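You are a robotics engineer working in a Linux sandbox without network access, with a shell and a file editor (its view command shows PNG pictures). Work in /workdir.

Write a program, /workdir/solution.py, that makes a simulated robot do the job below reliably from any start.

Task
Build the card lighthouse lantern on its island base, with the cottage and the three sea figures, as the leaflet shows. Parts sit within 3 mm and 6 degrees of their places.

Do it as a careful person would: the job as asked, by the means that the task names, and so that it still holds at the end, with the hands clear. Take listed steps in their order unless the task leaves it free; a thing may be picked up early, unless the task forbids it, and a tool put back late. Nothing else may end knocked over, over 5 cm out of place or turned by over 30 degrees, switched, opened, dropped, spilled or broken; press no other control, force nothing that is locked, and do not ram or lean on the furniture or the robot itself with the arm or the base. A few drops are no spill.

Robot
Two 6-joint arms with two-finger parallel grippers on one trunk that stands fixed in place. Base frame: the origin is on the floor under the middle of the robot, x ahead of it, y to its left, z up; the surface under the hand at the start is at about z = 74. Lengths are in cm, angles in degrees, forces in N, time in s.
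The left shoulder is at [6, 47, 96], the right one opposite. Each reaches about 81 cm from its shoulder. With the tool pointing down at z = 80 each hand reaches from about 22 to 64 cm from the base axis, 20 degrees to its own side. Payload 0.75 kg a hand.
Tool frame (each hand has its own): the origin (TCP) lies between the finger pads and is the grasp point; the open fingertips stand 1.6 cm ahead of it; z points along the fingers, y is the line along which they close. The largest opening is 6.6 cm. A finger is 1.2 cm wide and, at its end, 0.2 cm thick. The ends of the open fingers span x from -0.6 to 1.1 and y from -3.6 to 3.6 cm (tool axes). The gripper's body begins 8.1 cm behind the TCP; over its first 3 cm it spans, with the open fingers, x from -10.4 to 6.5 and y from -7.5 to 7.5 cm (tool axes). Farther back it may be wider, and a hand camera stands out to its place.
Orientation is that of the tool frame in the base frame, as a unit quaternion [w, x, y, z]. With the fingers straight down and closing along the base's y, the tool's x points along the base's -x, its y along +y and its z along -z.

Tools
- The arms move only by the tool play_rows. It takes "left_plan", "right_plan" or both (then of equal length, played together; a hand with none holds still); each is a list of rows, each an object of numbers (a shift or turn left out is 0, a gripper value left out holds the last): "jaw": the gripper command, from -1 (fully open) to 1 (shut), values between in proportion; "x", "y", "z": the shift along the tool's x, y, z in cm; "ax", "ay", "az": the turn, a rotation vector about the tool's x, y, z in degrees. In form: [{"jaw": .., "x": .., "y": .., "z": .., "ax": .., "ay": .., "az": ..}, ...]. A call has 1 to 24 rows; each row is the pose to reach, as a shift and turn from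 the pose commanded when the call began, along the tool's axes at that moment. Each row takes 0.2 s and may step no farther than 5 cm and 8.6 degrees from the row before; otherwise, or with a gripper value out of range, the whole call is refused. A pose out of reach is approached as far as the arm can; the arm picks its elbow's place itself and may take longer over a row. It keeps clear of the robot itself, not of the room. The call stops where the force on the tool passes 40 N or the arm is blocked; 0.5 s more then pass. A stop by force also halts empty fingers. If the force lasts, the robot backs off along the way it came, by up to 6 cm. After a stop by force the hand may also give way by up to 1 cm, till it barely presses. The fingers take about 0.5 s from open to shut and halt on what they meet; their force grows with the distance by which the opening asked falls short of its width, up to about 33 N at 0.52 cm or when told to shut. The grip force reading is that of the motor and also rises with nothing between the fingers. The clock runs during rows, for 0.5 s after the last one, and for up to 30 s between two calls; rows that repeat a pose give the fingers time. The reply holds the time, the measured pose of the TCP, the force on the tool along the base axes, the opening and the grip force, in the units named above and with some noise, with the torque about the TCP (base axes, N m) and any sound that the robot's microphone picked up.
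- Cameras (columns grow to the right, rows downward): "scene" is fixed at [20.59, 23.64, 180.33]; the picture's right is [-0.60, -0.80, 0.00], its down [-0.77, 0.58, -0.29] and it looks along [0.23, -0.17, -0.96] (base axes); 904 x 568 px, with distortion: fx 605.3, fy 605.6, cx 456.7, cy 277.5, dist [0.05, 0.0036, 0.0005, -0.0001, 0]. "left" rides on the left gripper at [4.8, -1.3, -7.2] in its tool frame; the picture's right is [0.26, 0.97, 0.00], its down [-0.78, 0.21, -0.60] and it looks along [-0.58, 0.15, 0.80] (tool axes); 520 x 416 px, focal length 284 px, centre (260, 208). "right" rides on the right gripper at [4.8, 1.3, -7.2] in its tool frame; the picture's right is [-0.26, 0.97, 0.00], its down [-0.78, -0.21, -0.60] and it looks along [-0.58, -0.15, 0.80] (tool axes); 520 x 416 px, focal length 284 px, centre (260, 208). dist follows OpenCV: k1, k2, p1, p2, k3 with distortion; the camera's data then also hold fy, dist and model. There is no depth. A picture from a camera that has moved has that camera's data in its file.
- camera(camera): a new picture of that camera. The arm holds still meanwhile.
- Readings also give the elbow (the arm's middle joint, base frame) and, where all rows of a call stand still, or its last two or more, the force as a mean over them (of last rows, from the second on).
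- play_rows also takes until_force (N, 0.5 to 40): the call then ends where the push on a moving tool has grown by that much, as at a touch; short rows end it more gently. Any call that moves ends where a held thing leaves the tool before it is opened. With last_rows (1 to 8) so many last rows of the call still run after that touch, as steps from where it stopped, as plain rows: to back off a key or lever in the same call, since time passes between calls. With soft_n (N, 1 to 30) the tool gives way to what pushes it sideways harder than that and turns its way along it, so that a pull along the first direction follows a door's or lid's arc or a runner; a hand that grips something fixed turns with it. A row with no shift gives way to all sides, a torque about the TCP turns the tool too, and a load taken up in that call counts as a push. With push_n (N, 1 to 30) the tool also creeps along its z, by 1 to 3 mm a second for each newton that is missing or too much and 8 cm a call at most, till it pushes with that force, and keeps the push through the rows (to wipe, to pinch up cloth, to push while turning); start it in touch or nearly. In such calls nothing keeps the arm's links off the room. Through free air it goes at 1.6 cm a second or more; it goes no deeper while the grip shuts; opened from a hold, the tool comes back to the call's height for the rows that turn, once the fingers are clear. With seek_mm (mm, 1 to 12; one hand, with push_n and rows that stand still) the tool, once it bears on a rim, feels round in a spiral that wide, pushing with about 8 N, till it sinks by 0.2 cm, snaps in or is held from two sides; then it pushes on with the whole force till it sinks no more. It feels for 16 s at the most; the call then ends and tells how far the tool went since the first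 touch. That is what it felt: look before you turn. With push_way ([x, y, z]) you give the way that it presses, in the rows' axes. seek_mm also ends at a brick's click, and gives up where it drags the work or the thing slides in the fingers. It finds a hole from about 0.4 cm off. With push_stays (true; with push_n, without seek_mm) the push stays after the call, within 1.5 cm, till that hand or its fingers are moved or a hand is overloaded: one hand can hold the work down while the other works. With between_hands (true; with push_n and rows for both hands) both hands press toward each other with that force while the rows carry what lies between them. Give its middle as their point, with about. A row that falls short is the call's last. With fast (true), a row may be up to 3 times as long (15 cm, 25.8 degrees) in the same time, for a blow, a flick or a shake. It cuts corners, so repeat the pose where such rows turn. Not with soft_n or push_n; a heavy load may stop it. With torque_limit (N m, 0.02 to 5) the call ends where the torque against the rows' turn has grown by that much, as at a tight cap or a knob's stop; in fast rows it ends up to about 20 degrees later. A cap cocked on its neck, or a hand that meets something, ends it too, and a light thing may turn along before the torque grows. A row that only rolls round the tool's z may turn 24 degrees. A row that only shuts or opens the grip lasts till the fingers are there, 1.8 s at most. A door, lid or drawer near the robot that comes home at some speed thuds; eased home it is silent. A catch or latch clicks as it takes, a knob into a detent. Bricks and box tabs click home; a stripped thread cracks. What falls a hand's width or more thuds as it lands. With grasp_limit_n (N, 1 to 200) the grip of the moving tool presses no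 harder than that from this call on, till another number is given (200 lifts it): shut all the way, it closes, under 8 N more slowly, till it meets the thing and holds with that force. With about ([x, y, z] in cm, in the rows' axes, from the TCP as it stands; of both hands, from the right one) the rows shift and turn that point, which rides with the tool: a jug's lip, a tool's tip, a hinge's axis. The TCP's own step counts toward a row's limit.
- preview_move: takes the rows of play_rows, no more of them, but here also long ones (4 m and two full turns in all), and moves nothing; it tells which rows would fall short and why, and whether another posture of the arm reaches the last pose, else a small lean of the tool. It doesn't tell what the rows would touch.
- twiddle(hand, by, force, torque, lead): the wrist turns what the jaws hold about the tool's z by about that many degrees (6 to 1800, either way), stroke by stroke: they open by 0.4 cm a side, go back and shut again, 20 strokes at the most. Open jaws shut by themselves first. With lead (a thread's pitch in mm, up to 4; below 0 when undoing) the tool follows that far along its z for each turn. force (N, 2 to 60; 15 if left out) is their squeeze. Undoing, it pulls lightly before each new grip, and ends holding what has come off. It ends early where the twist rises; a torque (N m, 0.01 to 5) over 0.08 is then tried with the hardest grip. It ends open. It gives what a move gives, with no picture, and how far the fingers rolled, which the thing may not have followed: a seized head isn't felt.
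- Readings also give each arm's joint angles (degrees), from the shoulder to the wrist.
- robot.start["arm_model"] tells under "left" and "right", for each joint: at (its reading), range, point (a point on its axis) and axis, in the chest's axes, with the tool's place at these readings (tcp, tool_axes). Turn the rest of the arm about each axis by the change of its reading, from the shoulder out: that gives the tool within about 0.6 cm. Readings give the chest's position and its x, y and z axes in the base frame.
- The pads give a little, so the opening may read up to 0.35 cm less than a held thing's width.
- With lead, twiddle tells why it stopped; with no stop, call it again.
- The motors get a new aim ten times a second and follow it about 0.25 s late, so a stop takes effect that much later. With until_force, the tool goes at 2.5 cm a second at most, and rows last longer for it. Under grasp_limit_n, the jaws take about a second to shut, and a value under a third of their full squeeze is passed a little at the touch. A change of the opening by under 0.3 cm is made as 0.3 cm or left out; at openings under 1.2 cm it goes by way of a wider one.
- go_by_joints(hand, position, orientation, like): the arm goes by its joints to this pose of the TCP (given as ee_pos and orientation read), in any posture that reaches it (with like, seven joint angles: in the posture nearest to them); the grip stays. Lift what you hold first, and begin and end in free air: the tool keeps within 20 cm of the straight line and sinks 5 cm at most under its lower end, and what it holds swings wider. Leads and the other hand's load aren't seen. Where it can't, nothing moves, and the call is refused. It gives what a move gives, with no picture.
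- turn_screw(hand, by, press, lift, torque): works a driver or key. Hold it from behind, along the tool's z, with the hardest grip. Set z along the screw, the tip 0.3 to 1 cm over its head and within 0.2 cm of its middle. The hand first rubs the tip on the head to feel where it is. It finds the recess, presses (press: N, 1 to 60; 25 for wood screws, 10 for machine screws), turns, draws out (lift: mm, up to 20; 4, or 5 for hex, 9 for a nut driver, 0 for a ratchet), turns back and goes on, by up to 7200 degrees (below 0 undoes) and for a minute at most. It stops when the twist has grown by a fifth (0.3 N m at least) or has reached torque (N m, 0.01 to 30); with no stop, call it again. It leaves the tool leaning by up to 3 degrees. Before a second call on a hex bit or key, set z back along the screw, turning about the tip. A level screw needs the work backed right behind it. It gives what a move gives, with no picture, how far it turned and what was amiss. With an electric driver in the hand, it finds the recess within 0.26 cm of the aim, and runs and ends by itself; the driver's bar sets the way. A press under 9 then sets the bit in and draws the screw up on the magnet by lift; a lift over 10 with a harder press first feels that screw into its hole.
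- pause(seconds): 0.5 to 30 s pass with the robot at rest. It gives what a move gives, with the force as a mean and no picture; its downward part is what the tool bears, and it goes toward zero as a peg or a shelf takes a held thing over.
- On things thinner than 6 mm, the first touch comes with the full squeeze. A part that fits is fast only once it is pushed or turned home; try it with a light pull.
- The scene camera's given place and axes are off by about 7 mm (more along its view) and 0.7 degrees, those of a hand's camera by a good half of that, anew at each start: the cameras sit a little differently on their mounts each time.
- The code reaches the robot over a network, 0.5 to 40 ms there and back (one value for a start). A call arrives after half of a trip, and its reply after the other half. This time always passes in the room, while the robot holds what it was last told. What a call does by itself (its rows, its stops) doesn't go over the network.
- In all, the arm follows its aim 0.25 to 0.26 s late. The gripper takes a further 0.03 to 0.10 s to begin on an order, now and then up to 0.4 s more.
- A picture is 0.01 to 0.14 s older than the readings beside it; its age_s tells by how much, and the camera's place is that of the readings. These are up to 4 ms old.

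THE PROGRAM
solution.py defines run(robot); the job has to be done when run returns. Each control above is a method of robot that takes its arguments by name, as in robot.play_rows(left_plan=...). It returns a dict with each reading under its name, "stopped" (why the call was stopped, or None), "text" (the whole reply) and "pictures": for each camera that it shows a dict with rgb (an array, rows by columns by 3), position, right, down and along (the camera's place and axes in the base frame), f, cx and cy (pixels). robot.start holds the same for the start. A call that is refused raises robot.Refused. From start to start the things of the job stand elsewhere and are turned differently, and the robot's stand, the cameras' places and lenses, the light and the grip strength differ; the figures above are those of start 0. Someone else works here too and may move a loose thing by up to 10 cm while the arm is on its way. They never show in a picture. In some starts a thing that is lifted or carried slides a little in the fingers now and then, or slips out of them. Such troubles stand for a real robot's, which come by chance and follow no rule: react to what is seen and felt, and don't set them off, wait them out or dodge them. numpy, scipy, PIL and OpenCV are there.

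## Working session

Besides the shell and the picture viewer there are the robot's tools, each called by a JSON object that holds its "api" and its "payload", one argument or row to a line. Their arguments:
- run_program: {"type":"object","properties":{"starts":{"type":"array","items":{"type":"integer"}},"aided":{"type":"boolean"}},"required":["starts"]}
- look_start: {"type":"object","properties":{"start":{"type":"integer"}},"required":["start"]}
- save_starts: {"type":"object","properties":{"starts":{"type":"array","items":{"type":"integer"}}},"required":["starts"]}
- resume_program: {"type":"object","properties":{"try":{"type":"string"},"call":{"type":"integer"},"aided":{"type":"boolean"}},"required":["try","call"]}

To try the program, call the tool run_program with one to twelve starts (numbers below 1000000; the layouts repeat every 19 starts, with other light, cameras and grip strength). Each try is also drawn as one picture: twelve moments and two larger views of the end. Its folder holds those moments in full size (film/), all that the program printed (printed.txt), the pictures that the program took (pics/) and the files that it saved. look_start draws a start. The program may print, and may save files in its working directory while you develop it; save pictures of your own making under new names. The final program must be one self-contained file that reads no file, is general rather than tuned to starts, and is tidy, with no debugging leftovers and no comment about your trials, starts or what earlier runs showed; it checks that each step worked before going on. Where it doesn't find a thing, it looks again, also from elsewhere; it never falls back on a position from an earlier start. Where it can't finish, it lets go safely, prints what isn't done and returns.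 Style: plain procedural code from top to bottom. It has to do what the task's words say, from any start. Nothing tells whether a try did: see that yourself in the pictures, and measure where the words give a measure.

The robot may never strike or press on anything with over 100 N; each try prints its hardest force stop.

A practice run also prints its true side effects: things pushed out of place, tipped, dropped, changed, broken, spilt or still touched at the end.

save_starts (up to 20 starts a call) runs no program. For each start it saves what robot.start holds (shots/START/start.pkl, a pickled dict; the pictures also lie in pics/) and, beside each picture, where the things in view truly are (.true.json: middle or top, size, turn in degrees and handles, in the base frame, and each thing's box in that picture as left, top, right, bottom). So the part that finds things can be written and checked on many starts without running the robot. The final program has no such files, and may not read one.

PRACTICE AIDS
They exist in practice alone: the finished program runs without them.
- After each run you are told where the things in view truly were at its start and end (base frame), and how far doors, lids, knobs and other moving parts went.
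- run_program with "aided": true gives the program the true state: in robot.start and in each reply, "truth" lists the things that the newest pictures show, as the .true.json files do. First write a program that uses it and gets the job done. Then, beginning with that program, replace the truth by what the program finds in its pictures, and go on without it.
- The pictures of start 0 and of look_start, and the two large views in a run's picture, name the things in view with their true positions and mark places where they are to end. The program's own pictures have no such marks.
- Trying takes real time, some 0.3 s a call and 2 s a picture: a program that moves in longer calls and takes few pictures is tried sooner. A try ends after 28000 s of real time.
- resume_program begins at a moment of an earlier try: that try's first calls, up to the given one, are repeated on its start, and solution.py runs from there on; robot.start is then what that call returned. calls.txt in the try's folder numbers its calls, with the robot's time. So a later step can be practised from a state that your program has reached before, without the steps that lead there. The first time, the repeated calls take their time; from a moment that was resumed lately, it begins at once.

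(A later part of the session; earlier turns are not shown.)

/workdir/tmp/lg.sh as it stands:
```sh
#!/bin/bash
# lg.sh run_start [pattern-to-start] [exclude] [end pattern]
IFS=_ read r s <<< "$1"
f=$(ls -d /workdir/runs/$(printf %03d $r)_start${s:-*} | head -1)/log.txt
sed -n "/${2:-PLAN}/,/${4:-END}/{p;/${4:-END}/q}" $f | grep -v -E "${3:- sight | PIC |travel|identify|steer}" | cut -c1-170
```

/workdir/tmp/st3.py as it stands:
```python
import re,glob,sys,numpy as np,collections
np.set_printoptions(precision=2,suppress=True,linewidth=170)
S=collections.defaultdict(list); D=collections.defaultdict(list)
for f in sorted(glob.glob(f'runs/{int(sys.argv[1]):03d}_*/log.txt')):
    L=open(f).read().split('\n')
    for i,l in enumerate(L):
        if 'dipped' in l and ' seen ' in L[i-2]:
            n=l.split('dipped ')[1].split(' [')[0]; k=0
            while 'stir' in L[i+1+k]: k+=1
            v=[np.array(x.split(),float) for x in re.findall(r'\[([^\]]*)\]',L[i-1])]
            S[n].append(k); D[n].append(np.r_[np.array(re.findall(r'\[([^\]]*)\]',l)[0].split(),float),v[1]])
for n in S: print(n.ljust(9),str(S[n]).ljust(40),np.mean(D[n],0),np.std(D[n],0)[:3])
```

{"api": "run_program", "payload": {
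  "starts": [61,44,52,40,41,47,48,49,50,56],
  "aided": true
}}

```text
start 61: the program ran to its end; ended at 1147 s after 830 calls; force stops 0; side effects: none; picture: runs/029_start61/film.png
truly, at the start (base frame, cm): widest tower drum middle [54.4, 11.3, 76.5], turned 20.0 degrees; wide tower drum middle [52.8, 34.4, 75.6], turned -81.0 degrees; medium tower drum middle [64.6, 18.1, 75.6], turned -178.0 degrees; narrow tower drum middle [41.0, 35.6, 75.6], turned -144.0 degrees; narrowest tower drum middle [33.8, 0.1, 76.5], turned 82.0 degrees; tower gallery middle [28.3, 16.1, 75.9], turned 95.0 degrees; battery tea light middle [37.0, 28.8, 75.5], turned 70.0 degrees; lantern glazing middle [53.4, 21.2, 76.9], turned -84.0 degrees; lantern dome middle [44.4, 11.3, 76.8], turned -115.0 degrees; cottage gable middle [55.5, -26.0, 78.5], turned -90.0 degrees; cottage gable middle [55.5, -35.5, 78.5], turned -90.0 degrees; cottage wall middle [48.0, -25.4, 76.9], turned -90.0 degrees; cottage wall middle [48.0, -35.4, 76.9], turned -90.0 degrees; cottage roof middle [32.4, -14.7, 77.4], turned -3.0 degrees; whale figure middle [40.0, -26.2, 77.2], turned -90.0 degrees; seahorse figure middle [40.0, -35.5, 78.1], turned -90.0 degrees
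truly, at the end (base frame, cm): widest tower drum middle [49.8, -0.8, 78.1], turned -23.0 degrees; wide tower drum middle [49.7, -0.8, 80.7], turned 128.0 degrees; medium tower drum middle [49.7, -0.8, 83.3], turned -177.0 degrees; narrow tower drum middle [49.7, -0.7, 85.9], turned 22.0 degrees; narrowest tower drum middle [49.7, -0.7, 88.5], turned 143.0 degrees; tower gallery middle [49.6, -0.7, 90.5], turned -158.0 degrees; battery tea light middle [49.7, -0.7, 92.0], turned -164.0 degrees; lantern glazing middle [49.7, -0.8, 92.5], turned 172.0 degrees; lantern dome middle [49.8, -0.8, 95.8], turned -25.0 degrees; cottage gable middle [50.0, -14.9, 79.1], turned 180.0 degrees; cottage gable middle [50.0, -9.4, 79.1], turned 0.0 degrees; cottage wall middle [48.1, -12.1, 78.5], turned 90.0 degrees; cottage wall middle [52.0, -12.2, 78.5], turned 90.0 degrees; cottage roof middle [50.0, -12.1, 82.6], turned 90.0 degrees; whale figure middle [43.0, 0.5, 77.8], turned -90.0 degrees; seahorse figure middle [43.0, -6.9, 78.7], turned -90.0 degrees
Lighthouse, cottage and figures are in place.

start 44: the program ran to its end; ended at 1148 s after 819 calls; force stops 0; side effects: none; picture: runs/029_start44/film.png
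truly, at the start (base frame, cm): widest tower drum middle [54.8, 13.0, 76.5], turned -90.0 degrees; wide tower drum middle [67.6, 17.0, 75.6], turned 117.0 degrees; medium tower drum middle [27.8, 16.2, 76.5], turned 5.0 degrees; narrow tower drum middle [49.3, 32.5, 75.6], turned 105.0 degrees; narrowest tower drum middle [28.6, 2.8, 76.5], turned -46.0 degrees; tower gallery middle [35.6, 32.9, 75.0], turned -147.0 degrees; battery tea light middle [48.0, 25.9, 76.4], turned 27.0 degrees; lantern glazing middle [37.0, 19.8, 76.9], turned -40.0 degrees; lantern dome middle [28.7, -7.0, 76.8], turned 144.0 degrees; cottage gable middle [55.5, -26.0, 78.5], turned -90.0 degrees; cottage gable middle [55.5, -35.5, 78.5], turned -90.0 degrees; cottage wall middle [48.0, -25.4, 76.9], turned -90.0 degrees; cottage wall middle [48.0, -35.4, 76.9], turned -90.0 degrees; cottage roof middle [29.9, -18.0, 77.3], turned 90.0 degrees; whale figure middle [40.0, -26.2, 77.2], turned -90.0 degrees; seahorse figure middle [40.0, -35.5, 78.1], turned -90.0 degrees
truly, at the end (base frame, cm): widest tower drum middle [49.7, -0.8, 78.1], turned -60.0 degrees; wide tower drum middle [49.7, -0.8, 80.7], turned 91.0 degrees; medium tower drum middle [49.7, -0.8, 83.3], turned -158.0 degrees; narrow tower drum middle [49.7, -0.8, 85.9], turned -145.0 degrees; narrowest tower drum middle [49.7, -0.8, 88.5], turned -133.0 degrees; tower gallery middle [49.6, -0.8, 90.5], turned 6.0 degrees; battery tea light middle [49.7, -0.8, 92.0], turned 122.0 degrees; lantern glazing middle [49.6, -0.8, 92.5], turned 87.0 degrees; lantern dome middle [49.6, -0.7, 95.8], turned 8.0 degrees; cottage gable middle [50.0, -14.9, 79.1], turned -180.0 degrees; cottage gable middle [50.0, -9.4, 79.1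], turned 0.0 degrees; cottage wall middle [48.0, -12.1, 78.5], turned 91.0 degrees; cottage wall middle [52.0, -12.1, 78.5], turned 90.0 degrees; cottage roof middle [50.0, -12.1, 82.6], turned -90.0 degrees; whale figure middle [42.9, 0.4, 77.8], turned -90.0 degrees; seahorse figure middle [43.0, -6.9, 78.7], turned -90.0 degrees
Setback: things by the roof are not where they were
Lighthouse, cottage and figures are in place.

start 52: the program ran to its end; ended at 1108 s after 802 calls; force stops 0; side effects: none; picture: runs/029_start52/film.png
truly, at the start (base frame, cm): widest tower drum middle [60.1, 16.2, 76.5], turned 164.0 degrees; wide tower drum middle [54.6, 39.8, 75.6], turned 10.0 degrees; medium tower drum middle [41.5, 37.1, 75.6], turned 4.0 degrees; narrow tower drum middle [40.5, 6.6, 76.5], turned 151.0 degrees; narrowest tower drum middle [71.8, 30.2, 75.6], turned 115.0 degrees; tower gallery middle [31.6, 37.3, 75.0], turned -112.0 degrees; battery tea light middle [53.0, 15.9, 76.4], turned -40.0 degrees; lantern glazing middle [52.8, 24.7, 76.9], turned 101.0 degrees; lantern dome middle [43.2, 19.7, 76.8], turned -100.0 degrees; cottage gable middle [60.5, -21.0, 78.5], turned -90.0 degrees; cottage gable middle [60.5, -30.5, 78.5], turned -90.0 degrees; cottage wall middle [53.0, -20.4, 76.9], turned -90.0 degrees; cottage wall middle [53.0, -30.4, 76.9], turned -90.0 degrees; cottage roof middle [35.9, -10.5, 77.4], turned -120.0 degrees; whale figure middle [45.0, -21.2, 77.2], turned -90.0 degrees; seahorse figure middle [45.0, -30.5, 78.1], turned -90.0 degrees
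truly, at the end (base frame, cm): widest tower drum middle [54.7, 4.2, 78.1], turned 179.0 degrees; wide tower drum middle [54.7, 4.2, 80.7], turned 85.0 degrees; medium tower drum middle [54.7, 4.3, 83.3], turned -146.0 degrees; narrow tower drum middle [54.7, 4.3, 85.9], turned -115.0 degrees; narrowest tower drum middle [54.7, 4.3, 88.5], turned 88.0 degrees; tower gallery middle [54.8, 4.3, 90.5], turned 29.0 degrees; battery tea light middle [54.8, 4.3, 92.0], turned -94.0 degrees; lantern glazing middle [54.7, 4.2, 92.5], turned -178.0 degrees; lantern dome middle [54.7, 4.2, 95.8], turned 130.0 degrees; cottage gable middle [55.0, -9.9, 79.1], turned 179.0 degrees; cottage gable middle [55.0, -4.4, 79.1], turned 179.0 degrees; cottage wall middle [53.0, -7.1, 78.5], turned -90.0 degrees; cottage wall middle [57.0, -7.2, 78.5], turned 90.0 degrees; cottage roof middle [55.0, -7.1, 82.6], turned 90.0 degrees; whale figure middle [47.9, 5.5, 77.8], turned -90.0 degrees; seahorse figure middle [47.9, -2.0, 78.7], turned -90.0 degrees
Setback: things by the drum1 are not where they were
Lighthouse, cottage and figures are in place.

start 40: the program ran to its end; ended at 1149 s after 842 calls; force stops 0; side effects: none; picture: runs/029_start40/film.png
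truly, at the start (base frame, cm): widest tower drum middle [59.8, 18.0, 76.5], turned -90.0 degrees; wide tower drum middle [46.2, 26.6, 76.5], turned 7.0 degrees; medium tower drum middle [37.4, 12.0, 76.5], turned -110.0 degrees; narrow tower drum middle [51.0, 40.3, 75.6], turned -175.0 degrees; narrowest tower drum middle [74.6, 26.8, 75.6], turned -124.0 degrees; tower gallery middle [37.2, 29.5, 75.9], turned 81.0 degrees; battery tea light middle [54.0, 17.0, 76.4], turned -60.0 degrees; lantern glazing middle [61.4, 37.7, 76.0], turned -156.0 degrees; lantern dome middle [34.2, 19.7, 76.8], turned 3.0 degrees; cottage gable middle [60.5, -21.0, 78.5], turned -90.0 degrees; cottage gable middle [60.5, -30.5, 78.5], turned -90.0 degrees; cottage wall middle [53.0, -20.4, 76.9], turned -90.0 degrees; cottage wall middle [53.0, -30.4, 76.9], turned -90.0 degrees; cottage roof middle [32.5, -1.4, 77.4], turned 164.0 degrees; whale figure middle [45.0, -21.2, 77.2], turned -90.0 degrees; seahorse figure middle [45.0, -30.5, 78.1], turned -90.0 degrees
truly, at the end (base frame, cm): widest tower drum middle [54.7, 4.2, 78.1], turned -136.0 degrees; wide tower drum middle [54.7, 4.2, 80.7], turned 140.0 degrees; medium tower drum middle [54.7, 4.1, 83.3], turned 24.0 degrees; narrow tower drum middle [54.7, 4.1, 85.9], turned -82.0 degrees; narrowest tower drum middle [54.8, 4.2, 88.5], turned 175.0 degrees; tower gallery middle [54.8, 4.2, 90.5], turned -141.0 degrees; battery tea light middle [54.7, 4.1, 92.0], turned 2.0 degrees; lantern glazing middle [54.7, 4.2, 92.5], turned -123.0 degrees; lantern dome middle [54.6, 4.2, 95.8], turned -117.0 degrees; cottage gable middle [55.0, -9.9, 79.1], turned 180.0 degrees; cottage gable middle [55.0, -4.4, 79.1], turned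 180.0 degrees; cottage wall middle [53.0, -7.1, 78.5], turned -90.0 degrees; cottage wall middle [56.9, -7.2, 78.5], turned -90.0 degrees; cottage roof middle [55.0, -7.2, 82.6], turned -90.0 degrees; whale figure middle [47.9, 5.4, 77.8], turned -90.0 degrees; seahorse figure middle [47.9, -2.0, 78.7], turned -90.0 degrees
Setback: things by the drum2 are not where they were
Lighthouse, cottage and figures are in place.

start 41: the program ran to its end; ended at 1108 s after 822 calls; force stops 0; side effects: none; picture: runs/029_start41/film.png
truly, at the start (base frame, cm): widest tower drum middle [59.5, 15.3, 76.5], turned -71.0 degrees; wide tower drum middle [38.8, 6.5, 76.5], turned -9.0 degrees; medium tower drum middle [57.8, 27.8, 76.5], turned 10.0 degrees; narrow tower drum middle [70.4, 35.3, 75.6], turned 1.0 degrees; narrowest tower drum middle [43.9, 18.9, 76.5], turned -151.0 degrees; tower gallery middle [35.1, 27.4, 75.9], turned 89.0 degrees; battery tea light middle [30.4, -12.3, 75.9], turned 15.0 degrees; lantern glazing middle [73.8, 25.6, 76.0], turned -162.0 degrees; lantern dome middle [44.7, 32.4, 76.3], turned 151.0 degrees; cottage gable middle [60.5, -21.0, 78.5], turned -90.0 degrees; cottage gable middle [60.5, -30.5, 78.5], turned -90.0 degrees; cottage wall middle [53.0, -20.4, 76.9], turned -90.0 degrees; cottage wall middle [53.0, -30.4, 76.9], turned -90.0 degrees; cottage roof middle [37.5, -4.0, 77.4], turned -90.0 degrees; whale figure middle [45.0, -21.1, 77.2], turned -90.0 degrees; seahorse figure middle [45.0, -30.5, 78.1], turned -90.0 degrees
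truly, at the end (base frame, cm): widest tower drum middle [54.8, 4.2, 78.1], turned -115.0 degrees; wide tower drum middle [54.8, 4.2, 80.7], turned -100.0 degrees; medium tower drum middle [54.7, 4.1, 83.3], turned -96.0 degrees; narrow tower drum middle [54.7, 4.2, 85.9], turned -30.0 degrees; narrowest tower drum middle [54.8, 4.2, 88.5], turned 103.0 degrees; tower gallery middle [54.8, 4.1, 90.5], turned -66.0 degrees; battery tea light middle [54.8, 4.1, 92.0], turned 115.0 degrees; lantern glazing middle [54.8, 4.1, 92.5], turned 134.0 degrees; lantern dome middle [54.7, 4.2, 95.8], turned 11.0 degrees; cottage gable middle [55.0, -9.9, 79.1], turned -180.0 degrees; cottage gable middle [55.0, -4.4, 79.1], turned -180.0 degrees; cottage wall middle [53.0, -7.2, 78.5], turned -90.0 degrees; cottage wall middle [57.0, -7.1, 78.5], turned -90.0 degrees; cottage roof middle [55.0, -7.2, 82.6], turned -90.0 degrees; whale figure middle [47.9, 5.4, 77.8], turned -90.0 degrees; seahorse figure middle [48.0, -2.0, 78.7], turned -90.0 degrees
Lighthouse, cottage and figures are in place.

start 47: the program ran to its end; ended at 1134 s after 853 calls; force stops 0; side effects: none; picture: runs/029_start47/film.png
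truly, at the start (base frame, cm): widest tower drum middle [60.3, 27.8, 76.5], turned -145.0 degrees; wide tower drum middle [38.2, 36.4, 75.6], turned -21.0 degrees; medium tower drum middle [71.2, 27.9, 75.6], turned 71.0 degrees; narrow tower drum middle [34.3, 12.5, 76.5], turned -54.0 degrees; narrowest tower drum middle [35.7, 2.6, 76.5], turned -159.0 degrees; tower gallery middle [31.6, 25.7, 75.8], turned -17.0 degrees; battery tea light middle [62.7, -8.4, 76.4], turned -10.0 degrees; lantern glazing middle [59.4, 40.8, 76.0], turned -16.0 degrees; lantern dome middle [49.2, 36.5, 75.9], turned 1.0 degrees; cottage gable middle [60.5, -21.0, 78.5], turned -90.0 degrees; cottage gable middle [60.5, -30.5, 78.5], turned -90.0 degrees; cottage wall middle [53.0, -20.4, 76.9], turned -90.0 degrees; cottage wall middle [53.0, -30.4, 76.9], turned -90.0 degrees; cottage roof middle [33.6, -9.1, 77.4], turned 43.0 degrees; whale figure middle [45.0, -21.2, 77.2], turned -90.0 degrees; seahorse figure middle [45.0, -30.5, 78.1], turned -90.0 degrees
truly, at the end (base frame, cm): widest tower drum middle [54.7, 4.3, 78.1], turned 127.0 degrees; wide tower drum middle [54.8, 4.3, 80.7], turned -156.0 degrees; medium tower drum middle [54.8, 4.3, 83.3], turned 54.0 degrees; narrow tower drum middle [54.7, 4.3, 85.9], turned -172.0 degrees; narrowest tower drum middle [54.8, 4.3, 88.5], turned 127.0 degrees; tower gallery middle [54.7, 4.3, 90.5], turned 125.0 degrees; battery tea light middle [54.7, 4.3, 92.0], turned -44.0 degrees; lantern glazing middle [54.7, 4.2, 92.5], turned -133.0 degrees; lantern dome middle [54.7, 4.1, 95.8], turned -137.0 degrees; cottage gable middle [55.0, -9.9, 79.1], turned -179.0 degrees; cottage gable middle [55.0, -4.4, 79.1], turned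 -180.0 degrees; cottage wall middle [53.0, -7.2, 78.5], turned -90.0 degrees; cottage wall middle [56.9, -7.1, 78.5], turned -90.0 degrees; cottage roof middle [55.0, -7.1, 82.6], turned 90.0 degrees; whale figure middle [47.9, 5.4, 77.8], turned -90.0 degrees; seahorse figure middle [48.0, -1.9, 78.7], turned -90.0 degrees
Lighthouse, cottage and figures are in place.

start 48: the program ran to its end; ended at 1118 s after 848 calls; force stops 0; side effects: none; picture: runs/029_start48/film.png
truly, at the start (base frame, cm): widest tower drum middle [47.6, 38.7, 75.6], turned -106.0 degrees; wide tower drum middle [42.1, 27.5, 76.5], turned -166.0 degrees; medium tower drum middle [64.0, 37.7, 75.6], turned 1.0 degrees; narrow tower drum middle [55.1, 27.2, 76.5], turned 174.0 degrees; narrowest tower drum middle [76.3, 25.4, 75.6], turned -20.0 degrees; tower gallery middle [32.4, 30.3, 75.7], turned -68.0 degrees; battery tea light middle [29.6, 9.3, 75.5], turned 81.0 degrees; lantern glazing middle [58.0, 15.1, 76.9], turned -110.0 degrees; lantern dome middle [39.0, 8.8, 76.8], turned 115.0 degrees; cottage gable middle [60.5, -21.0, 78.5], turned -90.0 degrees; cottage gable middle [60.5, -30.5, 78.5], turned -90.0 degrees; cottage wall middle [53.0, -20.4, 76.9], turned -90.0 degrees; cottage wall middle [53.0, -30.4, 76.9], turned -90.0 degrees; cottage roof middle [35.2, -1.1, 77.4], turned -141.0 degrees; whale figure middle [45.0, -21.2, 77.2], turned -90.0 degrees; seahorse figure middle [45.0, -30.5, 78.1], turned -90.0 degrees
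truly, at the end (base frame, cm): widest tower drum middle [54.8, 4.2, 78.1], turned 123.0 degrees; wide tower drum middle [54.8, 4.2, 80.7], turned 60.0 degrees; medium tower drum middle [54.8, 4.2, 83.3], turned -89.0 degrees; narrow tower drum middle [54.7, 4.2, 85.9], turned 57.0 degrees; narrowest tower drum middle [54.7, 4.2, 88.5], turned 13.0 degrees; tower gallery middle [54.7, 4.1, 90.5], turned 144.0 degrees; battery tea light middle [54.8, 4.1, 92.0], turned -8.0 degrees; lantern glazing middle [54.7, 4.1, 92.5], turned -79.0 degrees; lantern dome middle [54.7, 4.1, 95.8], turned -139.0 degrees; cottage gable middle [55.0, -9.9, 79.1], turned 180.0 degrees; cottage gable middle [55.0, -4.4, 79.1], turned 179.0 degrees; cottage wall middle [53.0, -7.1, 78.5], turned -90.0 degrees; cottage wall middle [57.0, -7.2, 78.5], turned -90.0 degrees; cottage roof middle [55.0, -7.2, 82.6], turned 90.0 degrees; whale figure middle [48.0, 5.5, 77.8], turned -90.0 degrees; seahorse figure middle [48.0, -2.0, 78.7], turned -90.0 degrees
Lighthouse, cottage and figures are in place.

start 49: the program ran to its end; ended at 1118 s after 802 calls; force stops 0; side effects: none; picture: runs/029_start49/film.png
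truly, at the start (base frame, cm): widest tower drum middle [48.7, 26.2, 76.5], turned -29.0 degrees; wide tower drum middle [31.3, 31.3, 76.5], turned -104.0 degrees; medium tower drum middle [59.7, 33.3, 76.3], turned -116.0 degrees; narrow tower drum middle [31.5, 22.5, 76.5], turned -90.0 degrees; narrowest tower drum middle [28.8, 10.7, 76.5], turned -77.0 degrees; tower gallery middle [31.3, 40.8, 75.0], turned -49.0 degrees; battery tea light middle [57.2, 9.9, 76.4], turned -26.0 degrees; lantern glazing middle [50.1, 37.7, 76.5], turned -124.0 degrees; lantern dome middle [40.1, 41.5, 75.9], turned 48.0 degrees; cottage gable middle [55.5, -16.0, 78.5], turned -90.0 degrees; cottage gable middle [55.5, -25.5, 78.5], turned -90.0 degrees; cottage wall middle [48.0, -15.4, 76.9], turned -90.0 degrees; cottage wall middle [48.0, -25.4, 76.9], turned -90.0 degrees; cottage roof middle [29.8, -9.2, 77.4], turned 14.0 degrees; whale figure middle [40.0, -16.2, 77.2], turned -90.0 degrees; seahorse figure middle [40.0, -25.5, 78.1], turned -90.0 degrees
truly, at the end (base frame, cm): widest tower drum middle [49.8, 9.3, 78.1], turned -34.0 degrees; wide tower drum middle [49.8, 9.2, 80.7], turned 26.0 degrees; medium tower drum middle [49.8, 9.2, 83.3], turned -161.0 degrees; narrow tower drum middle [49.8, 9.2, 85.9], turned 133.0 degrees; narrowest tower drum middle [49.8, 9.2, 88.5], turned 84.0 degrees; tower gallery middle [49.8, 9.2, 90.5], turned 79.0 degrees; battery tea light middle [49.8, 9.3, 92.0], turned 55.0 degrees; lantern glazing middle [49.8, 9.2, 92.5], turned 107.0 degrees; lantern dome middle [49.7, 9.2, 95.8], turned 161.0 degrees; cottage gable middle [50.0, -4.9, 79.1], turned 180.0 degrees; cottage gable middle [50.0, 0.6, 79.1], turned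 180.0 degrees; cottage wall middle [48.0, -2.1, 78.5], turned -90.0 degrees; cottage wall middle [52.0, -2.1, 78.5], turned 90.0 degrees; cottage roof middle [50.0, -2.1, 82.6], turned -90.0 degrees; whale figure middle [43.0, 10.5, 77.8], turned -90.0 degrees; seahorse figure middle [43.0, 3.1, 78.7], turned -90.0 degrees
Lighthouse, cottage and figures are in place.

start 50: the program ran to its end; ended at 1198 s after 835 calls; force stops 0; side effects: none; picture: runs/029_start50/film.png
truly, at the start (base frame, cm): widest tower drum middle [46.2, 17.7, 76.5], turned -76.0 degrees; wide tower drum middle [33.3, 7.9, 76.5], turned -169.0 degrees; medium tower drum middle [48.1, 7.3, 76.5], turned 39.0 degrees; narrow tower drum middle [43.2, 32.8, 75.6], turned 78.0 degrees; narrowest tower drum middle [34.4, 27.5, 75.6], turned -61.0 degrees; tower gallery middle [55.2, 27.3, 75.0], turned -59.0 degrees; battery tea light middle [62.8, -23.5, 76.4], turned 55.0 degrees; lantern glazing middle [67.3, 18.3, 76.0], turned 90.0 degrees; lantern dome middle [30.7, -4.2, 76.4], turned 62.0 degrees; cottage gable middle [60.5, -31.0, 78.5], turned -90.0 degrees; cottage gable middle [60.5, -40.5, 78.5], turned -90.0 degrees; cottage wall middle [53.0, -30.4, 76.9], turned -90.0 degrees; cottage wall middle [53.0, -40.4, 76.9], turned -90.0 degrees; cottage roof middle [40.6, -14.4, 77.4], turned -90.0 degrees; whale figure middle [45.0, -31.2, 77.2], turned -90.0 degrees; seahorse figure middle [45.0, -40.5, 78.1], turned -90.0 degrees
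truly, at the end (base frame, cm): widest tower drum middle [54.7, -5.8, 78.1], turned 178.0 degrees; wide tower drum middle [54.7, -5.8, 80.7], turned 162.0 degrees; medium tower drum middle [54.8, -5.8, 83.3], turned 52.0 degrees; narrow tower drum middle [54.8, -5.8, 85.9], turned -145.0 degrees; narrowest tower drum middle [54.7, -5.8, 88.5], turned -165.0 degrees; tower gallery middle [54.7, -5.7, 90.5], turned -162.0 degrees; battery tea light middle [54.7, -5.8, 92.0], turned 23.0 degrees; lantern glazing middle [54.8, -5.7, 92.5], turned 107.0 degrees; lantern dome middle [54.7, -5.8, 95.8], turned -76.0 degrees; cottage gable middle [55.0, -19.9, 79.1], turned -180.0 degrees; cottage gable middle [55.0, -14.3, 79.1], turned -180.0 degrees; cottage wall middle [53.0, -17.1, 78.5], turned -90.0 degrees; cottage wall middle [56.9, -17.1, 78.5], turned -90.0 degrees; cottage roof middle [55.0, -17.2, 82.6], turned 90.0 degrees; whale figure middle [47.9, -4.5, 77.8], turned -90.0 degrees; seahorse figure middle [47.9, -12.0, 78.7], turned -90.0 degrees
Lighthouse, cottage and figures are in place.

start 56: the program ran to its end; ended at 1467 s after 892 calls; force stops 0; side effects: none; picture: runs/029_start56/film.png
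truly, at the start (base frame, cm): widest tower drum middle [54.8, 18.0, 76.5], turned -90.0 degrees; wide tower drum middle [30.9, 37.9, 75.6], turned -42.0 degrees; medium tower drum middle [59.9, 34.5, 75.6], turned 27.0 degrees; narrow tower drum middle [28.1, 22.0, 76.5], turned 140.0 degrees; narrowest tower drum middle [40.2, 27.4, 76.5], turned -47.0 degrees; tower gallery middle [51.2, 39.9, 75.0], turned 163.0 degrees; battery tea light middle [54.0, 26.7, 76.4], turned 114.0 degrees; lantern glazing middle [47.3, 27.0, 76.9], turned -90.0 degrees; lantern dome middle [31.0, -0.1, 76.8], turned 128.0 degrees; cottage gable middle [55.5, -21.0, 78.5], turned -90.0 degrees; cottage gable middle [55.5, -30.5, 78.5], turned -90.0 degrees; cottage wall middle [48.0, -20.4, 76.9], turned -90.0 degrees; cottage wall middle [48.0, -30.4, 76.9], turned -90.0 degrees; cottage roof middle [33.4, -12.4, 77.4], turned -55.0 degrees; whale figure middle [40.0, -21.2, 77.2], turned -90.0 degrees; seahorse figure middle [40.0, -30.5, 78.1], turned -90.0 degrees
truly, at the end (base frame, cm): widest tower drum middle [49.7, 4.2, 78.1], turned -122.0 degrees; wide tower drum middle [49.7, 4.2, 80.7], turned 151.0 degrees; medium tower drum middle [49.7, 4.2, 83.3], turned -29.0 degrees; narrow tower drum middle [49.7, 4.2, 85.9], turned -52.0 degrees; narrowest tower drum middle [49.7, 4.3, 88.5], turned -180.0 degrees; tower gallery middle [49.7, 4.2, 90.5], turned -103.0 degrees; battery tea light middle [49.7, 4.2, 92.0], turned -8.0 degrees; lantern glazing middle [49.6, 4.2, 92.5], turned 125.0 degrees; lantern dome middle [49.7, 4.2, 95.8], turned 70.0 degrees; cottage gable middle [50.0, -9.9, 79.1], turned -179.0 degrees; cottage gable middle [50.0, -4.4, 79.1],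 turned -180.0 degrees; cottage wall middle [48.0, -7.2, 78.5], turned 90.0 degrees; cottage wall middle [52.0, -7.1, 78.5], turned 90.0 degrees; cottage roof middle [50.0, -7.1, 82.6], turned 90.0 degrees; whale figure middle [42.9, 5.5, 77.8], turned -90.0 degrees; seahorse figure middle [42.9, -1.9, 78.7], turned -90.0 degrees
Lighthouse, cottage and figures are in place.
```

```bash
cd /workdir; ls runs | tail -12; for d in runs/029_start*; do echo "== $d $(tail -1 $d/log.txt)"; grep -E "TROUBLE|FORGET|STOPPED|TEXT|PLAN whale|\| *left boat| left boat True| left roof True" $d/log.txt | grep -v sight | cut -c1-170; echo "wider: $(grep -c wider $d/log.txt)"; done; python tmp/st3.py 029 2>&1 | tail -25
```

```text
028_start42
028_start43
029_start40
029_start41
029_start44
029_start47
029_start48
029_start49
029_start50
029_start52
029_start56
029_start61
== runs/029_start40 842|1149|2122 END
251|414|909   left roof True [0.09 -0.02 -0.06] 0.82 ([55.0, -7.2, 82.6], -90.0, 0)
304|479|993 FORGET drum2 [46.52 26.65 76.52] ([44.4, 20.4, 76.5], 21.0, 0)
304|479|998 TROUBLE things by the drum2 are not where they were
679|952|1765 PLAN whale 1.26 right 35.00 True [47.87 5.65 75.47]
836|1137|2113   left boat True [-0.00 0.03 0.03] 0.68 None
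839|1142|2117   left roof True [-0.07 -0.01 -0.00] 0.13 ([55.0, -7.2, 82.6], -90.0, 0)
wider: 8
== runs/029_start41 822|1108|2083 END
251|408|889   left roof True [0.05 0.01 0.03] 1.07 ([55.0, -7.1, 82.6], -90.0, 0)
663|921|1718 PLAN whale 1.36 right 35.00 True [47.98 5.84 75.47]
816|1095|2073   left boat True [0.04 0.10 0.04] 0.60 None
819|1102|2078   left roof True [-0.09 0.02 0.01] 0.66 ([55.0, -7.2, 82.6], -90.0, 0)
wider: 1
== runs/029_start44 819|1148|2017 END
232|392|806 FORGET roof [27.76 -16.74 77.46] ([29.8, -18.0, 77.2], 90.0, 3)
232|392|822 TROUBLE things by the roof are not where they were
273|453|901   left roof True [0.00 0.10 -0.02] 1.38 ([50.0, -12.1, 82.6], -90.0, 0)
670|962|1743 PLAN whale 1.15 right 35.00 True [42.78 0.58 75.46]
813|1135|2007   left boat True [-0.02 0.05 0.06] 0.96 None
816|1141|2012   left roof True [-0.07 0.07 -0.02] 0.46 ([50.0, -12.1, 82.6], -90.0, 0)
wider: 10
== runs/029_start47 853|1134|2013 END
289|430|889   left roof True [0.06 0.01 0.01] 0.84 ([55.0, -7.1, 82.6], 90.0, 0)
699|948|1674 PLAN whale 1.35 right 35.00 True [47.97 5.94 75.47]
847|1122|2003   left boat True [-0.05 0.01 0.06] 0.86 None
850|1127|2007   left roof True [-0.08 0.05 0.02] 0.50 ([55.0, -7.1, 82.6], 90.0, 0)
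wider: 2
== runs/029_start48 848|1118|1968 END
268|400|837   left roof True [0.07 -0.01 -0.07] 0.98 ([55.0, -7.2, 82.6], 90.0, 0)
688|924|1599 PLAN whale 1.45 right 35.00 True [47.85 5.89 75.47]
842|1106|1958   left boat True [0.01 0.12 0.07] 0.45 None
845|1112|1962   left roof True [-0.12 0.02 -0.01] 0.46 ([55.0, -7.2, 82.6], 90.0, 0)
wider: 7
== runs/029_start49 802|1118|2020 END
267|423|894   left roof True [0.04 0.15 0.01] 0.62 ([50.0, -2.1, 82.6], -90.0, 0)
641|909|1685 PLAN whale 1.40 right 35.00 True [42.16 9.98 75.47]
796|1106|2010   left boat True [0.03 0.05 -0.00] 0.54 None
799|1112|2015   left roof True [-0.09 0.06 0.01] 0.89 ([50.0, -2.1, 82.6], -90.0, 0)
wider: 3
== runs/029_start50 835|1198|2278 END
259|470|1124   left roof True [0.01 -0.02 -0.05] 1.38 ([55.0, -17.2, 82.6], 90.0, 0)
671|1006|1936 PLAN whale 0.92 right 35.00 True [47.12 -4.22 75.47]
829|1185|2270   left boat True [-0.00 0.00 0.06] 0.70 None
832|1192|2274   left roof True [-0.03 -0.02 -0.00] 0.72 ([55.0, -17.2, 82.6], 90.0, 0)
wider: 9
== runs/029_start52 802|1108|2033 END
253|401|823   left roof True [0.03 0.02 0.01] 1.21 ([55.0, -7.1, 82.6], 90.0, 0)
260|410|835 FORGET drum1 [59.72 15.66 76.54] ([59.8, 21.7, 76.5], 166.0, 0)
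260|410|835 TROUBLE things by the drum1 are not where they were
642|907|1686 PLAN whale 1.22 right 35.00 True [47.40 5.21 75.47]
796|1095|2022   left boat True [0.03 0.13 0.05] 0.40 None
799|1101|2028   left roof True [-0.11 0.05 0.01] 0.15 ([55.0, -7.1, 82.6], 90.0, 0)
wider: 9
== runs/029_start56 892|1467|2662 END
336|767|1578   left roof True [0.04 0.10 0.00] 0.97 ([50.0, -7.1, 82.6], 90.0, 0)
736|1271|2375 PLAN whale 1.05 right 35.00 True [42.95 5.76 75.47]
886|1455|2654   left boat True [0.02 0.11 0.05] 0.53 None
889|1461|2658   left roof True [-0.11 0.09 -0.01] 0.09 ([50.0, -7.1, 82.6], 90.0, 0)
wider: 6
== runs/029_start61 830|1147|2075 END
268|446|910   left roof True [0.01 0.05 -0.01] 1.54 ([50.0, -12.1, 82.6], 90.0, 0)
681|953|1795 PLAN whale 1.03 right 35.00 True [42.97 0.63 75.47]
824|1135|2066   left boat True [-0.01 0.03 0.05] 0.97 None
827|1141|2070   left roof True [-0.09 0.09 0.02] 0.45 ([50.0, -12.1, 82.6], 90.0, 0)
wider: 7
gable a   [0, 0, 0, 2, 2, 0, 1, 0, 1, 0]           [-0.01 -0.01 -0.21 -0.01 -0.1   0.03 -0.06 -0.12  0.18] [0.05 0.06 0.2 ]
gable b   [1, 0, 0, 1, 1, 0, 1, 1, 0, 6]           [-0.01 -0.   -0.23 -0.01 -0.17  0.02 -0.06 -0.11  0.12] [0.04 0.05 0.16]
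wall a    [0, 0, 1, 0, 0, 1, 0, 0, 0, 1]           [ 0.02  0.07  0.   -0.02 -0.01  0.02 -0.09 -0.11 -0.05] [0.06 0.06 0.17]
wall b    [0, 1, 2, 1, 1, 1, 1, 1, 1, 0]           [-0.04  0.03 -0.19 -0.01 -0.22  0.07 -0.08 -0.2  -0.02] [0.07 0.04 0.12]
roof      [0, 0, 0, 0, 0, 1, 0, 0, 6, 6, 0, 0]     [ 0.02  0.07 -0.04 -0.01 -0.04  0.03 -0.06 -0.09  0.11] [0.07 0.07 0.21]
drum1     [3, 0, 0, 1, 2, 0, 1, 2, 1, 1]           [ 0.04 -0.01 -0.18  0.   -0.17  0.05 -0.13 -0.08  0.07] [0.03 0.04 0.1 ]
drum2     [1, 1, 0, 1, 4, 0, 1, 1, 1, 3]           [ 0.02  0.01 -0.18  0.   -0.17  0.05 -0.11 -0.11  0.09] [0.03 0.04 0.1 ]
drum3     [1, 0, 1, 0, 1, 2, 4, 0, 0, 1]           [ 0.04 -0.01 -0.15 -0.01 -0.16  0.06 -0.09 -0.09  0.04] [0.05 0.04 0.07]
drum4     [1, 1, 1, 1, 1, 1, 0, 1, 0, 1]           [ 0.05 -0.   -0.15 -0.01 -0.16  0.06 -0.07 -0.08  0.01] [0.04 0.04 0.15]
drum5     [4, 1, 1, 0, 0, 1, 0, 4, 1, 1]           [ 0.03 -0.   -0.15 -0.01 -0.18  0.08 -0.11 -0.06  0.05] [0.05 0.05 0.13]
gallery   [0, 1, 3, 1, 0, 4, 1, 0, 3, 1, 1]        [ 0.03  0.02 -0.23 -0.01 -0.2   0.08 -0.1  -0.14  0.09] [0.03 0.03 0.19]
light     [0, 1, 0, 0, 0, 0, 0, 1, 0, 1, 0]        [ 0.02  0.01 -0.15 -0.02 -0.07  0.05 -0.03 -0.1  -0.02] [0.04 0.04 0.24]
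dome      [0, 1, 1, 0, 0, 0, 0, 1, 0, 1]           [ 0.03  0.04 -0.03 -0.02 -0.04  0.05 -0.09 -0.07  0.02] [0.04 0.03 0.13]
whale     [7, 9, 0, 7, 9, 6, 8, 4, 10, 7]          [-0.05  0.   -0.36 -0.01 -0.33  0.04  0.   -0.14 -0.1 ] [0.05 0.04 0.13]
seahorse  [1, 6, 0, 1, 1, 6, 7, 1, 6, 0]           [-0.02  0.01 -0.26 -0.01 -0.18 -0.03 -0.02 -0.07 -0.03] [0.06 0.06 0.18]
boat      [7, 7, 6, 7, 1, 0, 0, 7, 1, 1]           [-0.04 -0.01 -0.25 -0.01 -0.27  0.04 -0.   -0.2  -0.01] [0.07 0.05 0.13]
```

View /workdir/runs/029_start61/film.png

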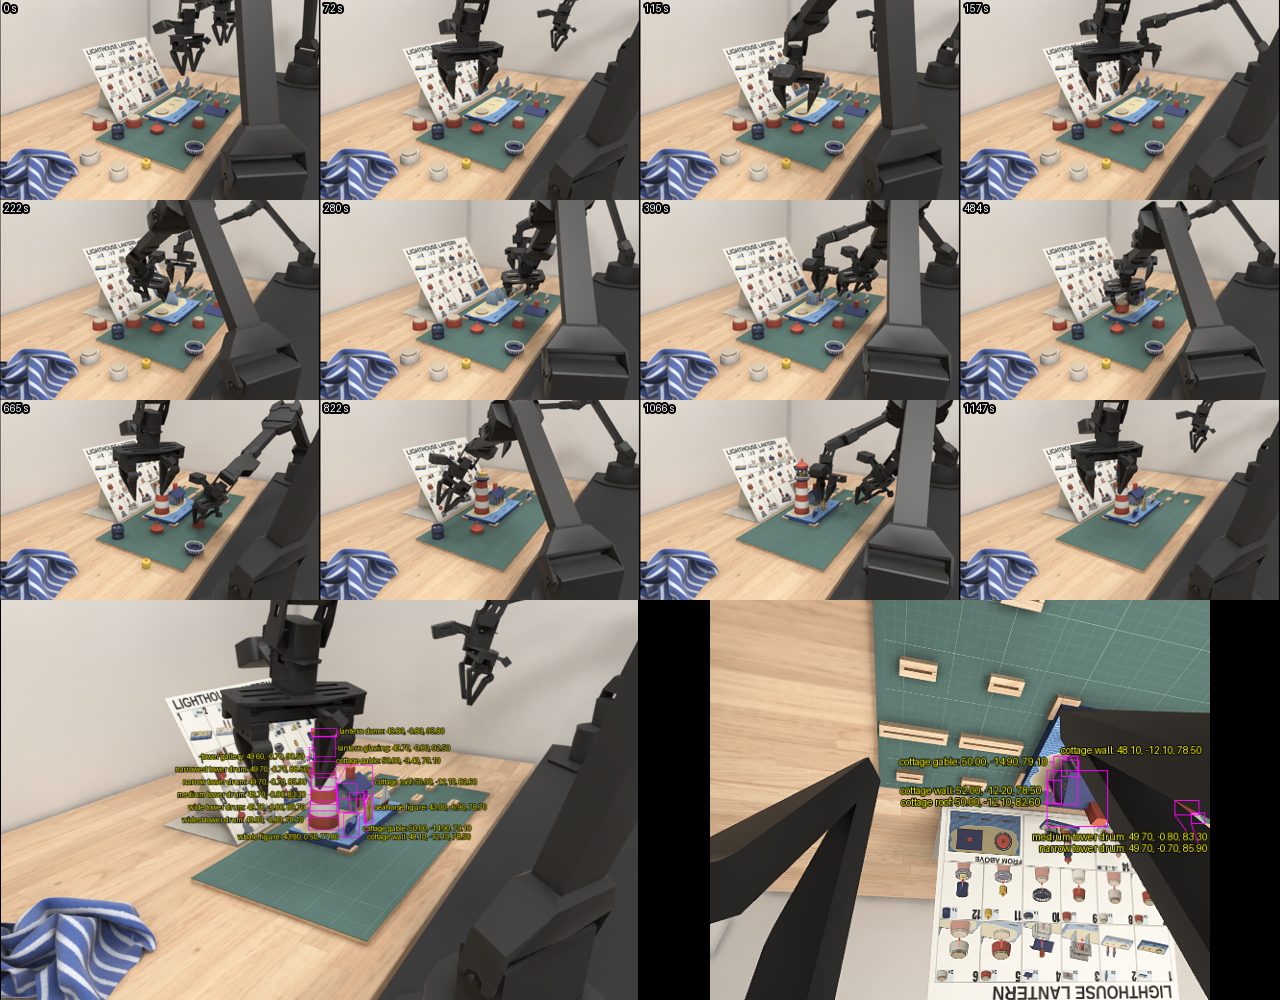

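```bash
cd /workdir; grep -E "PLAN|outlook|FOUND" runs/029_start56/log.txt | cut -c1-150; grep -h wider runs/029_start*/log.txt | sed 's/^[0-9|]* *//' | sort | uniq -c | sort -rn | head -40
```

```text
53|384|1015 FOUND island [47.59 -1.84 75.99] [-0.05 0.04 0.20] 0.79 None
53|384|1015 FOUND glazing [47.27 27.15 76.88] [-0.04 -0.04 -2.31] 0.87 ([47.3, 27.0, 76.9], -90.0, 0)
53|384|1015 FOUND dome [31.10 -0.01 76.81] [-0.20 0.40 0.68] 0.90 ([31.0, -0.1, 76.8], 128.0, 0)
53|384|1015 FOUND drum1 [54.80 18.19 76.47] [-0.19 -0.23 -0.47] 0.94 ([54.8, 18.0, 76.5], -90.0, 0)
53|384|1015 FOUND gable a [55.64 -20.82 78.43] [-0.09 0.06 0.13] 0.86 ([55.5, -21.0, 78.5], -90.0, 90)
53|384|1015 FOUND light [53.96 26.88 76.43] [0.54 -0.44 0.55] 0.82 ([54.0, 26.7, 76.4], 114.0, 0)
53|384|1015 FOUND roof [33.53 -12.29 77.42] [-0.74 -0.01 34.71] 0.86 ([33.4, -12.4, 77.4], -55.0, 0)
53|384|1015 FOUND drum5 [40.17 27.52 76.53] [-0.03 -0.13 1.47] 0.92 ([40.2, 27.4, 76.5], -47.0, 0)
53|384|1015 FOUND drum4 [28.12 22.10 76.57] [0.10 0.13 -0.77] 0.89 ([28.1, 22.0, 76.5], 140.0, 0)
53|384|1015 FOUND drum3 [59.81 34.73 75.49] [-0.12 0.20 -3.14] 0.79 ([59.9, 34.5, 75.6], 27.0, 0)
53|384|1015 FOUND gallery [51.11 40.05 74.88] [-0.07 0.37 -2.32] 0.96 ([51.2, 39.9, 75.0], 163.0, 0)
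53|384|1015 FOUND gable b [55.62 -30.28 78.53] [-0.21 -0.30 0.17] 0.89 ([55.5, -30.5, 78.5], -90.0, 90)
53|384|1015 FOUND wall a [48.11 -20.24 77.00] [0.07 -0.16 0.24] 0.90 ([48.0, -20.4, 76.9], -90.0, 90)
53|384|1015 FOUND wall b [48.12 -30.21 77.04] [-0.04 -0.21 0.17] 0.93 ([48.0, -30.4, 76.9], -90.0, 90)
53|384|1015 FOUND whale [40.13 -21.05 77.30] [-0.29 0.04 0.15] 0.93 ([40.0, -21.2, 77.2], -90.0, 90)
53|384|1015 FOUND seahorse [40.16 -30.32 78.18] [-0.13 -0.06 0.27] 0.91 ([40.0, -30.5, 78.1], -90.0, 90)
53|384|1015 FOUND boat [32.16 -21.96 78.23] [-1.31 0.29 0.37] 0.91 None
53|384|1015 FOUND drum2 [30.76 37.87 75.62] [-1.16 0.38 -0.07] 0.87 ([30.9, 37.9, 75.6], -42.0, 0)
53|384|1016   outlook roof 0.25
53|384|1017   outlook drum1 0.09
53|384|1020   outlook drum2 0.13
53|384|1022   outlook drum3 0.13
53|384|1023   outlook drum4 0.15
53|384|1025   outlook drum5 0.16
53|384|1026   outlook gallery 0.54
53|384|1027   outlook light 0.82
53|384|1028   outlook glazing 0.22
53|384|1030   outlook dome 0.33
53|384|1030 PLAN gable a 0.27 right 25.00 True [49.98 -4.27 75.47]
110|470|1120 PLAN gable b 0.09 right 15.00 True [50.00 -9.79 75.47]
153|536|1211 PLAN wall a 0.52 right 25.00 True [51.91 -7.03 76.47]
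205|606|1319 PLAN wall b 0.21 right 10.00 True [48.07 -7.04 76.47]
265|684|1442 PLAN roof 0.25 right 25.00 True [49.99 -7.03 80.12]
336|767|1579 PLAN drum1 0.09 left 20.00 True [49.77 4.39 76.46]
371|813|1642 PLAN drum2 0.13 left 20.00 True [49.77 4.38 79.06]
418|878|1722 PLAN drum3 0.13 left 20.00 True [49.84 4.38 81.67]
454|924|1782 PLAN drum4 0.16 left 25.00 True [49.81 4.44 84.28]
496|975|1845 PLAN drum5 0.16 left 25.00 True [49.75 4.45 86.88]
540|1030|1919 PLAN gallery 0.49 left 25.00 True [49.88 4.42 89.47]
580|1082|2008 PLAN light 0.75 left 25.00 True [49.85 4.42 90.39]
631|1147|2139 PLAN glazing 0.22 left 30.00 True [49.86 4.41 90.38]
699|1224|2322 PLAN dome 0.35 left 30.00 True [49.81 4.45 93.80]
736|1271|2375 PLAN whale 1.05 right 35.00 True [42.95 5.76 75.47]
789|1336|2484 PLAN seahorse 0.09 right 15.00 True [42.98 -1.86 75.47]
839|1399|2579 PLAN boat 0.00 right 0.00 True [43.00 -9.47 75.48]
      9 wider glazing [True, False] [False, True]
      8 wider light [True, False] [False, True]
      7 wider light [True, False] [True, True]
      4 wider roof [False] [False]
      4 wider gallery [False] [True]
      3 wider roof [True, False] [True, True]
      3 wider drum4 [False] [False]
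      2 wider wall a [True, False] [True, True]
      2 wider glazing [False, True] [True, True]
      2 wider boat [False] [True]
      1 wider wall a [True, False] [False, True]
      1 wider wall a [False] [True]
      1 wider wall a [False, True] [False, True]
      1 wider roof [False] [True]
      1 wider light [False] [False]
      1 wider light [False, True] [True, True]
      1 wider light [False, True] [False, True]
      1 wider glazing [False, False] [True, False]
      1 wider gallery [False, True] [True, True]
      1 wider gable b [True, False] [False, True]
      1 wider gable b [False, True] [True, True]
      1 wider gable a [False, True] [True, True]
      1 wider drum5 [False, True] [False, True]
      1 wider drum2 [False] [False]
      1 wider drum1 [False] [False]
      1 wider dome [True, False] [False, True]
      1 wider dome [False, True] [False, True]
      1 wider boat [False, True] [True, True]
```

```bash
cd /workdir; bash tmp/lg.sh 29_41 "PLAN whale" " sight | PIC |travel|identify|steer|ease" "PLAN seah"; bash tmp/lg.sh 29_50 "PLAN whale" " sight | PIC |travel|identify|steer" "PLAN seah" | tail -32
```

```text
663|921|1718 PLAN whale 1.36 right 35.00 True [47.98 5.84 75.47]
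674|938|1730    descent [0.00 -0.05 0.01]
675|939|1730    descent [0.07 0.05 -0.03]
676|940|1731    descent [0.01 -0.08 0.05]
677|940|1731    descent [-0.05 0.01 -0.08]
677|940|1731   grasp miss [-0.05 0.01 -0.08 0.48 0.41 0.44] ([45.0, -21.1, 77.2], -90.0, 90)
678|943|1737   gripped whale 0.08
681|952|1750   watch 2.20 [-9.68 1.62 6.83] 1
687|960|1765   seen whale [0.54 0.50 -1.04] [0.39 -0.75 0.14] ([47.7, 5.3, 80.2], -90.0, 90)
695|968|1776   seen whale [-0.03 0.01 0.09] [-0.11 0.17 0.08] ([48.1, 5.5, 79.1], -90.0, 90)
696|970|1778   dipped whale [-0.07 -0.01 -0.36]
697|970|1782     stir 0 [-0.35 -0.16 -0.39]
698|971|1786     stir 1 [-0.34 -0.17 -0.39]
699|972|1790     stir 2 [-0.04 -0.12 -0.38]
700|973|1795     stir 3 [0.16 0.13 -0.28]
701|973|1799     stir 4 [0.15 0.21 -0.24]
702|974|1802     stir 5 [-0.05 0.18 -0.20]
703|975|1807     stir 6 [-0.11 -0.17 -0.20]
704|976|1811     stir 7 [-0.11 -0.19 -0.18]
705|976|1816     stir 8 [0.26 0.07 -0.06]
706|977|1819   lowered whale [0.03 -0.01 -0.20]
708|977|1822   in whale [0.02 -0.06 -0.17] [43.20 58.20 51.42 30.69 49.73 115.90] ([47.9, 5.5, 77.8], -89.0, 90)
712|982|1832   left whale True [-0.00 0.05 0.09] 0.46 ([47.9, 5.5, 77.8], -90.0, 90)
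712|982|1832 PLAN seahorse 0.30 right 25.00 True [48.00 -1.78 75.47]
684|1024|1947    descent [0.01 -0.13 0.17]
685|1025|1948     ease [0.14 0.20 0.00 0.00 0.00 0.00] [0.00 -0.04 0.01 -0.00 -0.20 -0.00]
685|1025|1948    descent [0.04 -0.09 0.02]
686|1025|1948     ease [0.00 0.03 0.00 0.00 0.25 0.00] [0.01 -0.02 -0.01 0.01 -0.25 0.00]
686|1025|1948    descent [0.03 -0.10 0.01]
686|1025|1948   grasp miss [0.03 -0.10 0.01 0.50 0.39 0.81] ([45.0, -31.2, 77.2], -90.0, 90)
687|1028|1958   gripped whale 0.08
689|1035|1973   watch 2.06 [-2.59 6.81 5.90] 1
695|1042|1983   seen whale [0.49 0.39 -1.32] [0.82 -0.18 0.07] ([47.9, -4.7, 80.5], -90.0, 90)
709|1057|2001   seen whale [0.05 0.01 -0.04] [-0.07 -0.03 -0.04] ([48.1, -4.5, 79.2], -90.0, 90)
710|1059|2003     ease [-0.00 0.83 0.00 0.00 0.00 0.00] [-0.03 -0.38 -0.05 0.01 -0.15 -0.09]
710|1059|2003   dipped whale [-0.08 -0.01 -0.43]
711|1060|2007     stir 0 [-0.24 -0.11 -0.43]
712|1060|2011     stir 1 [-0.24 -0.13 -0.44]
713|1061|2016     stir 2 [-0.05 -0.09 -0.43]
714|1062|2021     stir 3 [0.20 0.04 -0.39]
715|1062|2025     stir 4 [0.16 0.17 -0.24]
716|1063|2030     stir 5 [-0.12 0.14 -0.24]
717|1064|2035     stir 6 [-0.14 -0.02 -0.14]
718|1065|2039     stir 7 [-0.11 -0.11 -0.12]
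719|1065|2043     ease [0.03 0.77 0.00 0.00 -0.29 0.00] [-0.04 -0.75 -0.00 0.03 0.27 0.00]
719|1065|2043   lowered whale [-0.13 -0.11 -0.77]
720|1066|2047     stir 0 [-0.28 -0.09 -0.72]
721|1067|2052     stir 1 [-0.26 -0.11 -0.72]
722|1068|2057     stir 2 [-0.17 -0.11 -0.73]
723|1068|2061     stir 3 [0.04 -0.09 -0.72]
724|1069|2065     stir 4 [0.15 0.01 -0.24]
725|1070|2069     stir 5 [-0.08 0.02 -0.20]
726|1071|2073     stir 6 [-0.11 -0.07 -0.11]
728|1071|2076   in whale [-0.10 -0.04 -0.14] [35.97 46.44 75.93 36.74 45.21 96.18] ([48.0, -4.5, 77.9], -90.0, 89)
732|1075|2085   left whale True [0.05 0.07 0.07] 0.40 ([48.0, -4.5, 77.8], -90.0, 90)
732|1075|2085 PLAN seahorse 0.02 right 10.00 True [47.20 -11.83 75.47]
```

```bash
cd /workdir; sed -n '1,/FOUND/p' runs/029_start56/log.txt | grep -E "PIC|identify" | awk '/PIC/{p=$0; next} {if($0 ~ /\[(29|30|31|32|33)\.[0-9]+ 3[5-9]/){print p; print $0}}' | cut -c1-130; for d in runs/02[6-9]_start*; do echo -n "$(basename $d):$(grep -m1 FOUND $d/log.txt | cut -d'|' -f1) "; done
```

```text
026_start25:68 026_start32:23 027_start25:42 027_start32:23 028_start26:16 028_start27:23 028_start33:16 028_start34:53 028_start35:16 028_start36:16 028_start38:16 028_start39:16 028_start42:42 028_start43:27 029_start40:23 029_start41:23 029_start44:42 029_start47:16 029_start48:16 029_start49:16 029_start50:42 029_start52:16 029_start56:53 029_start61:42 
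```

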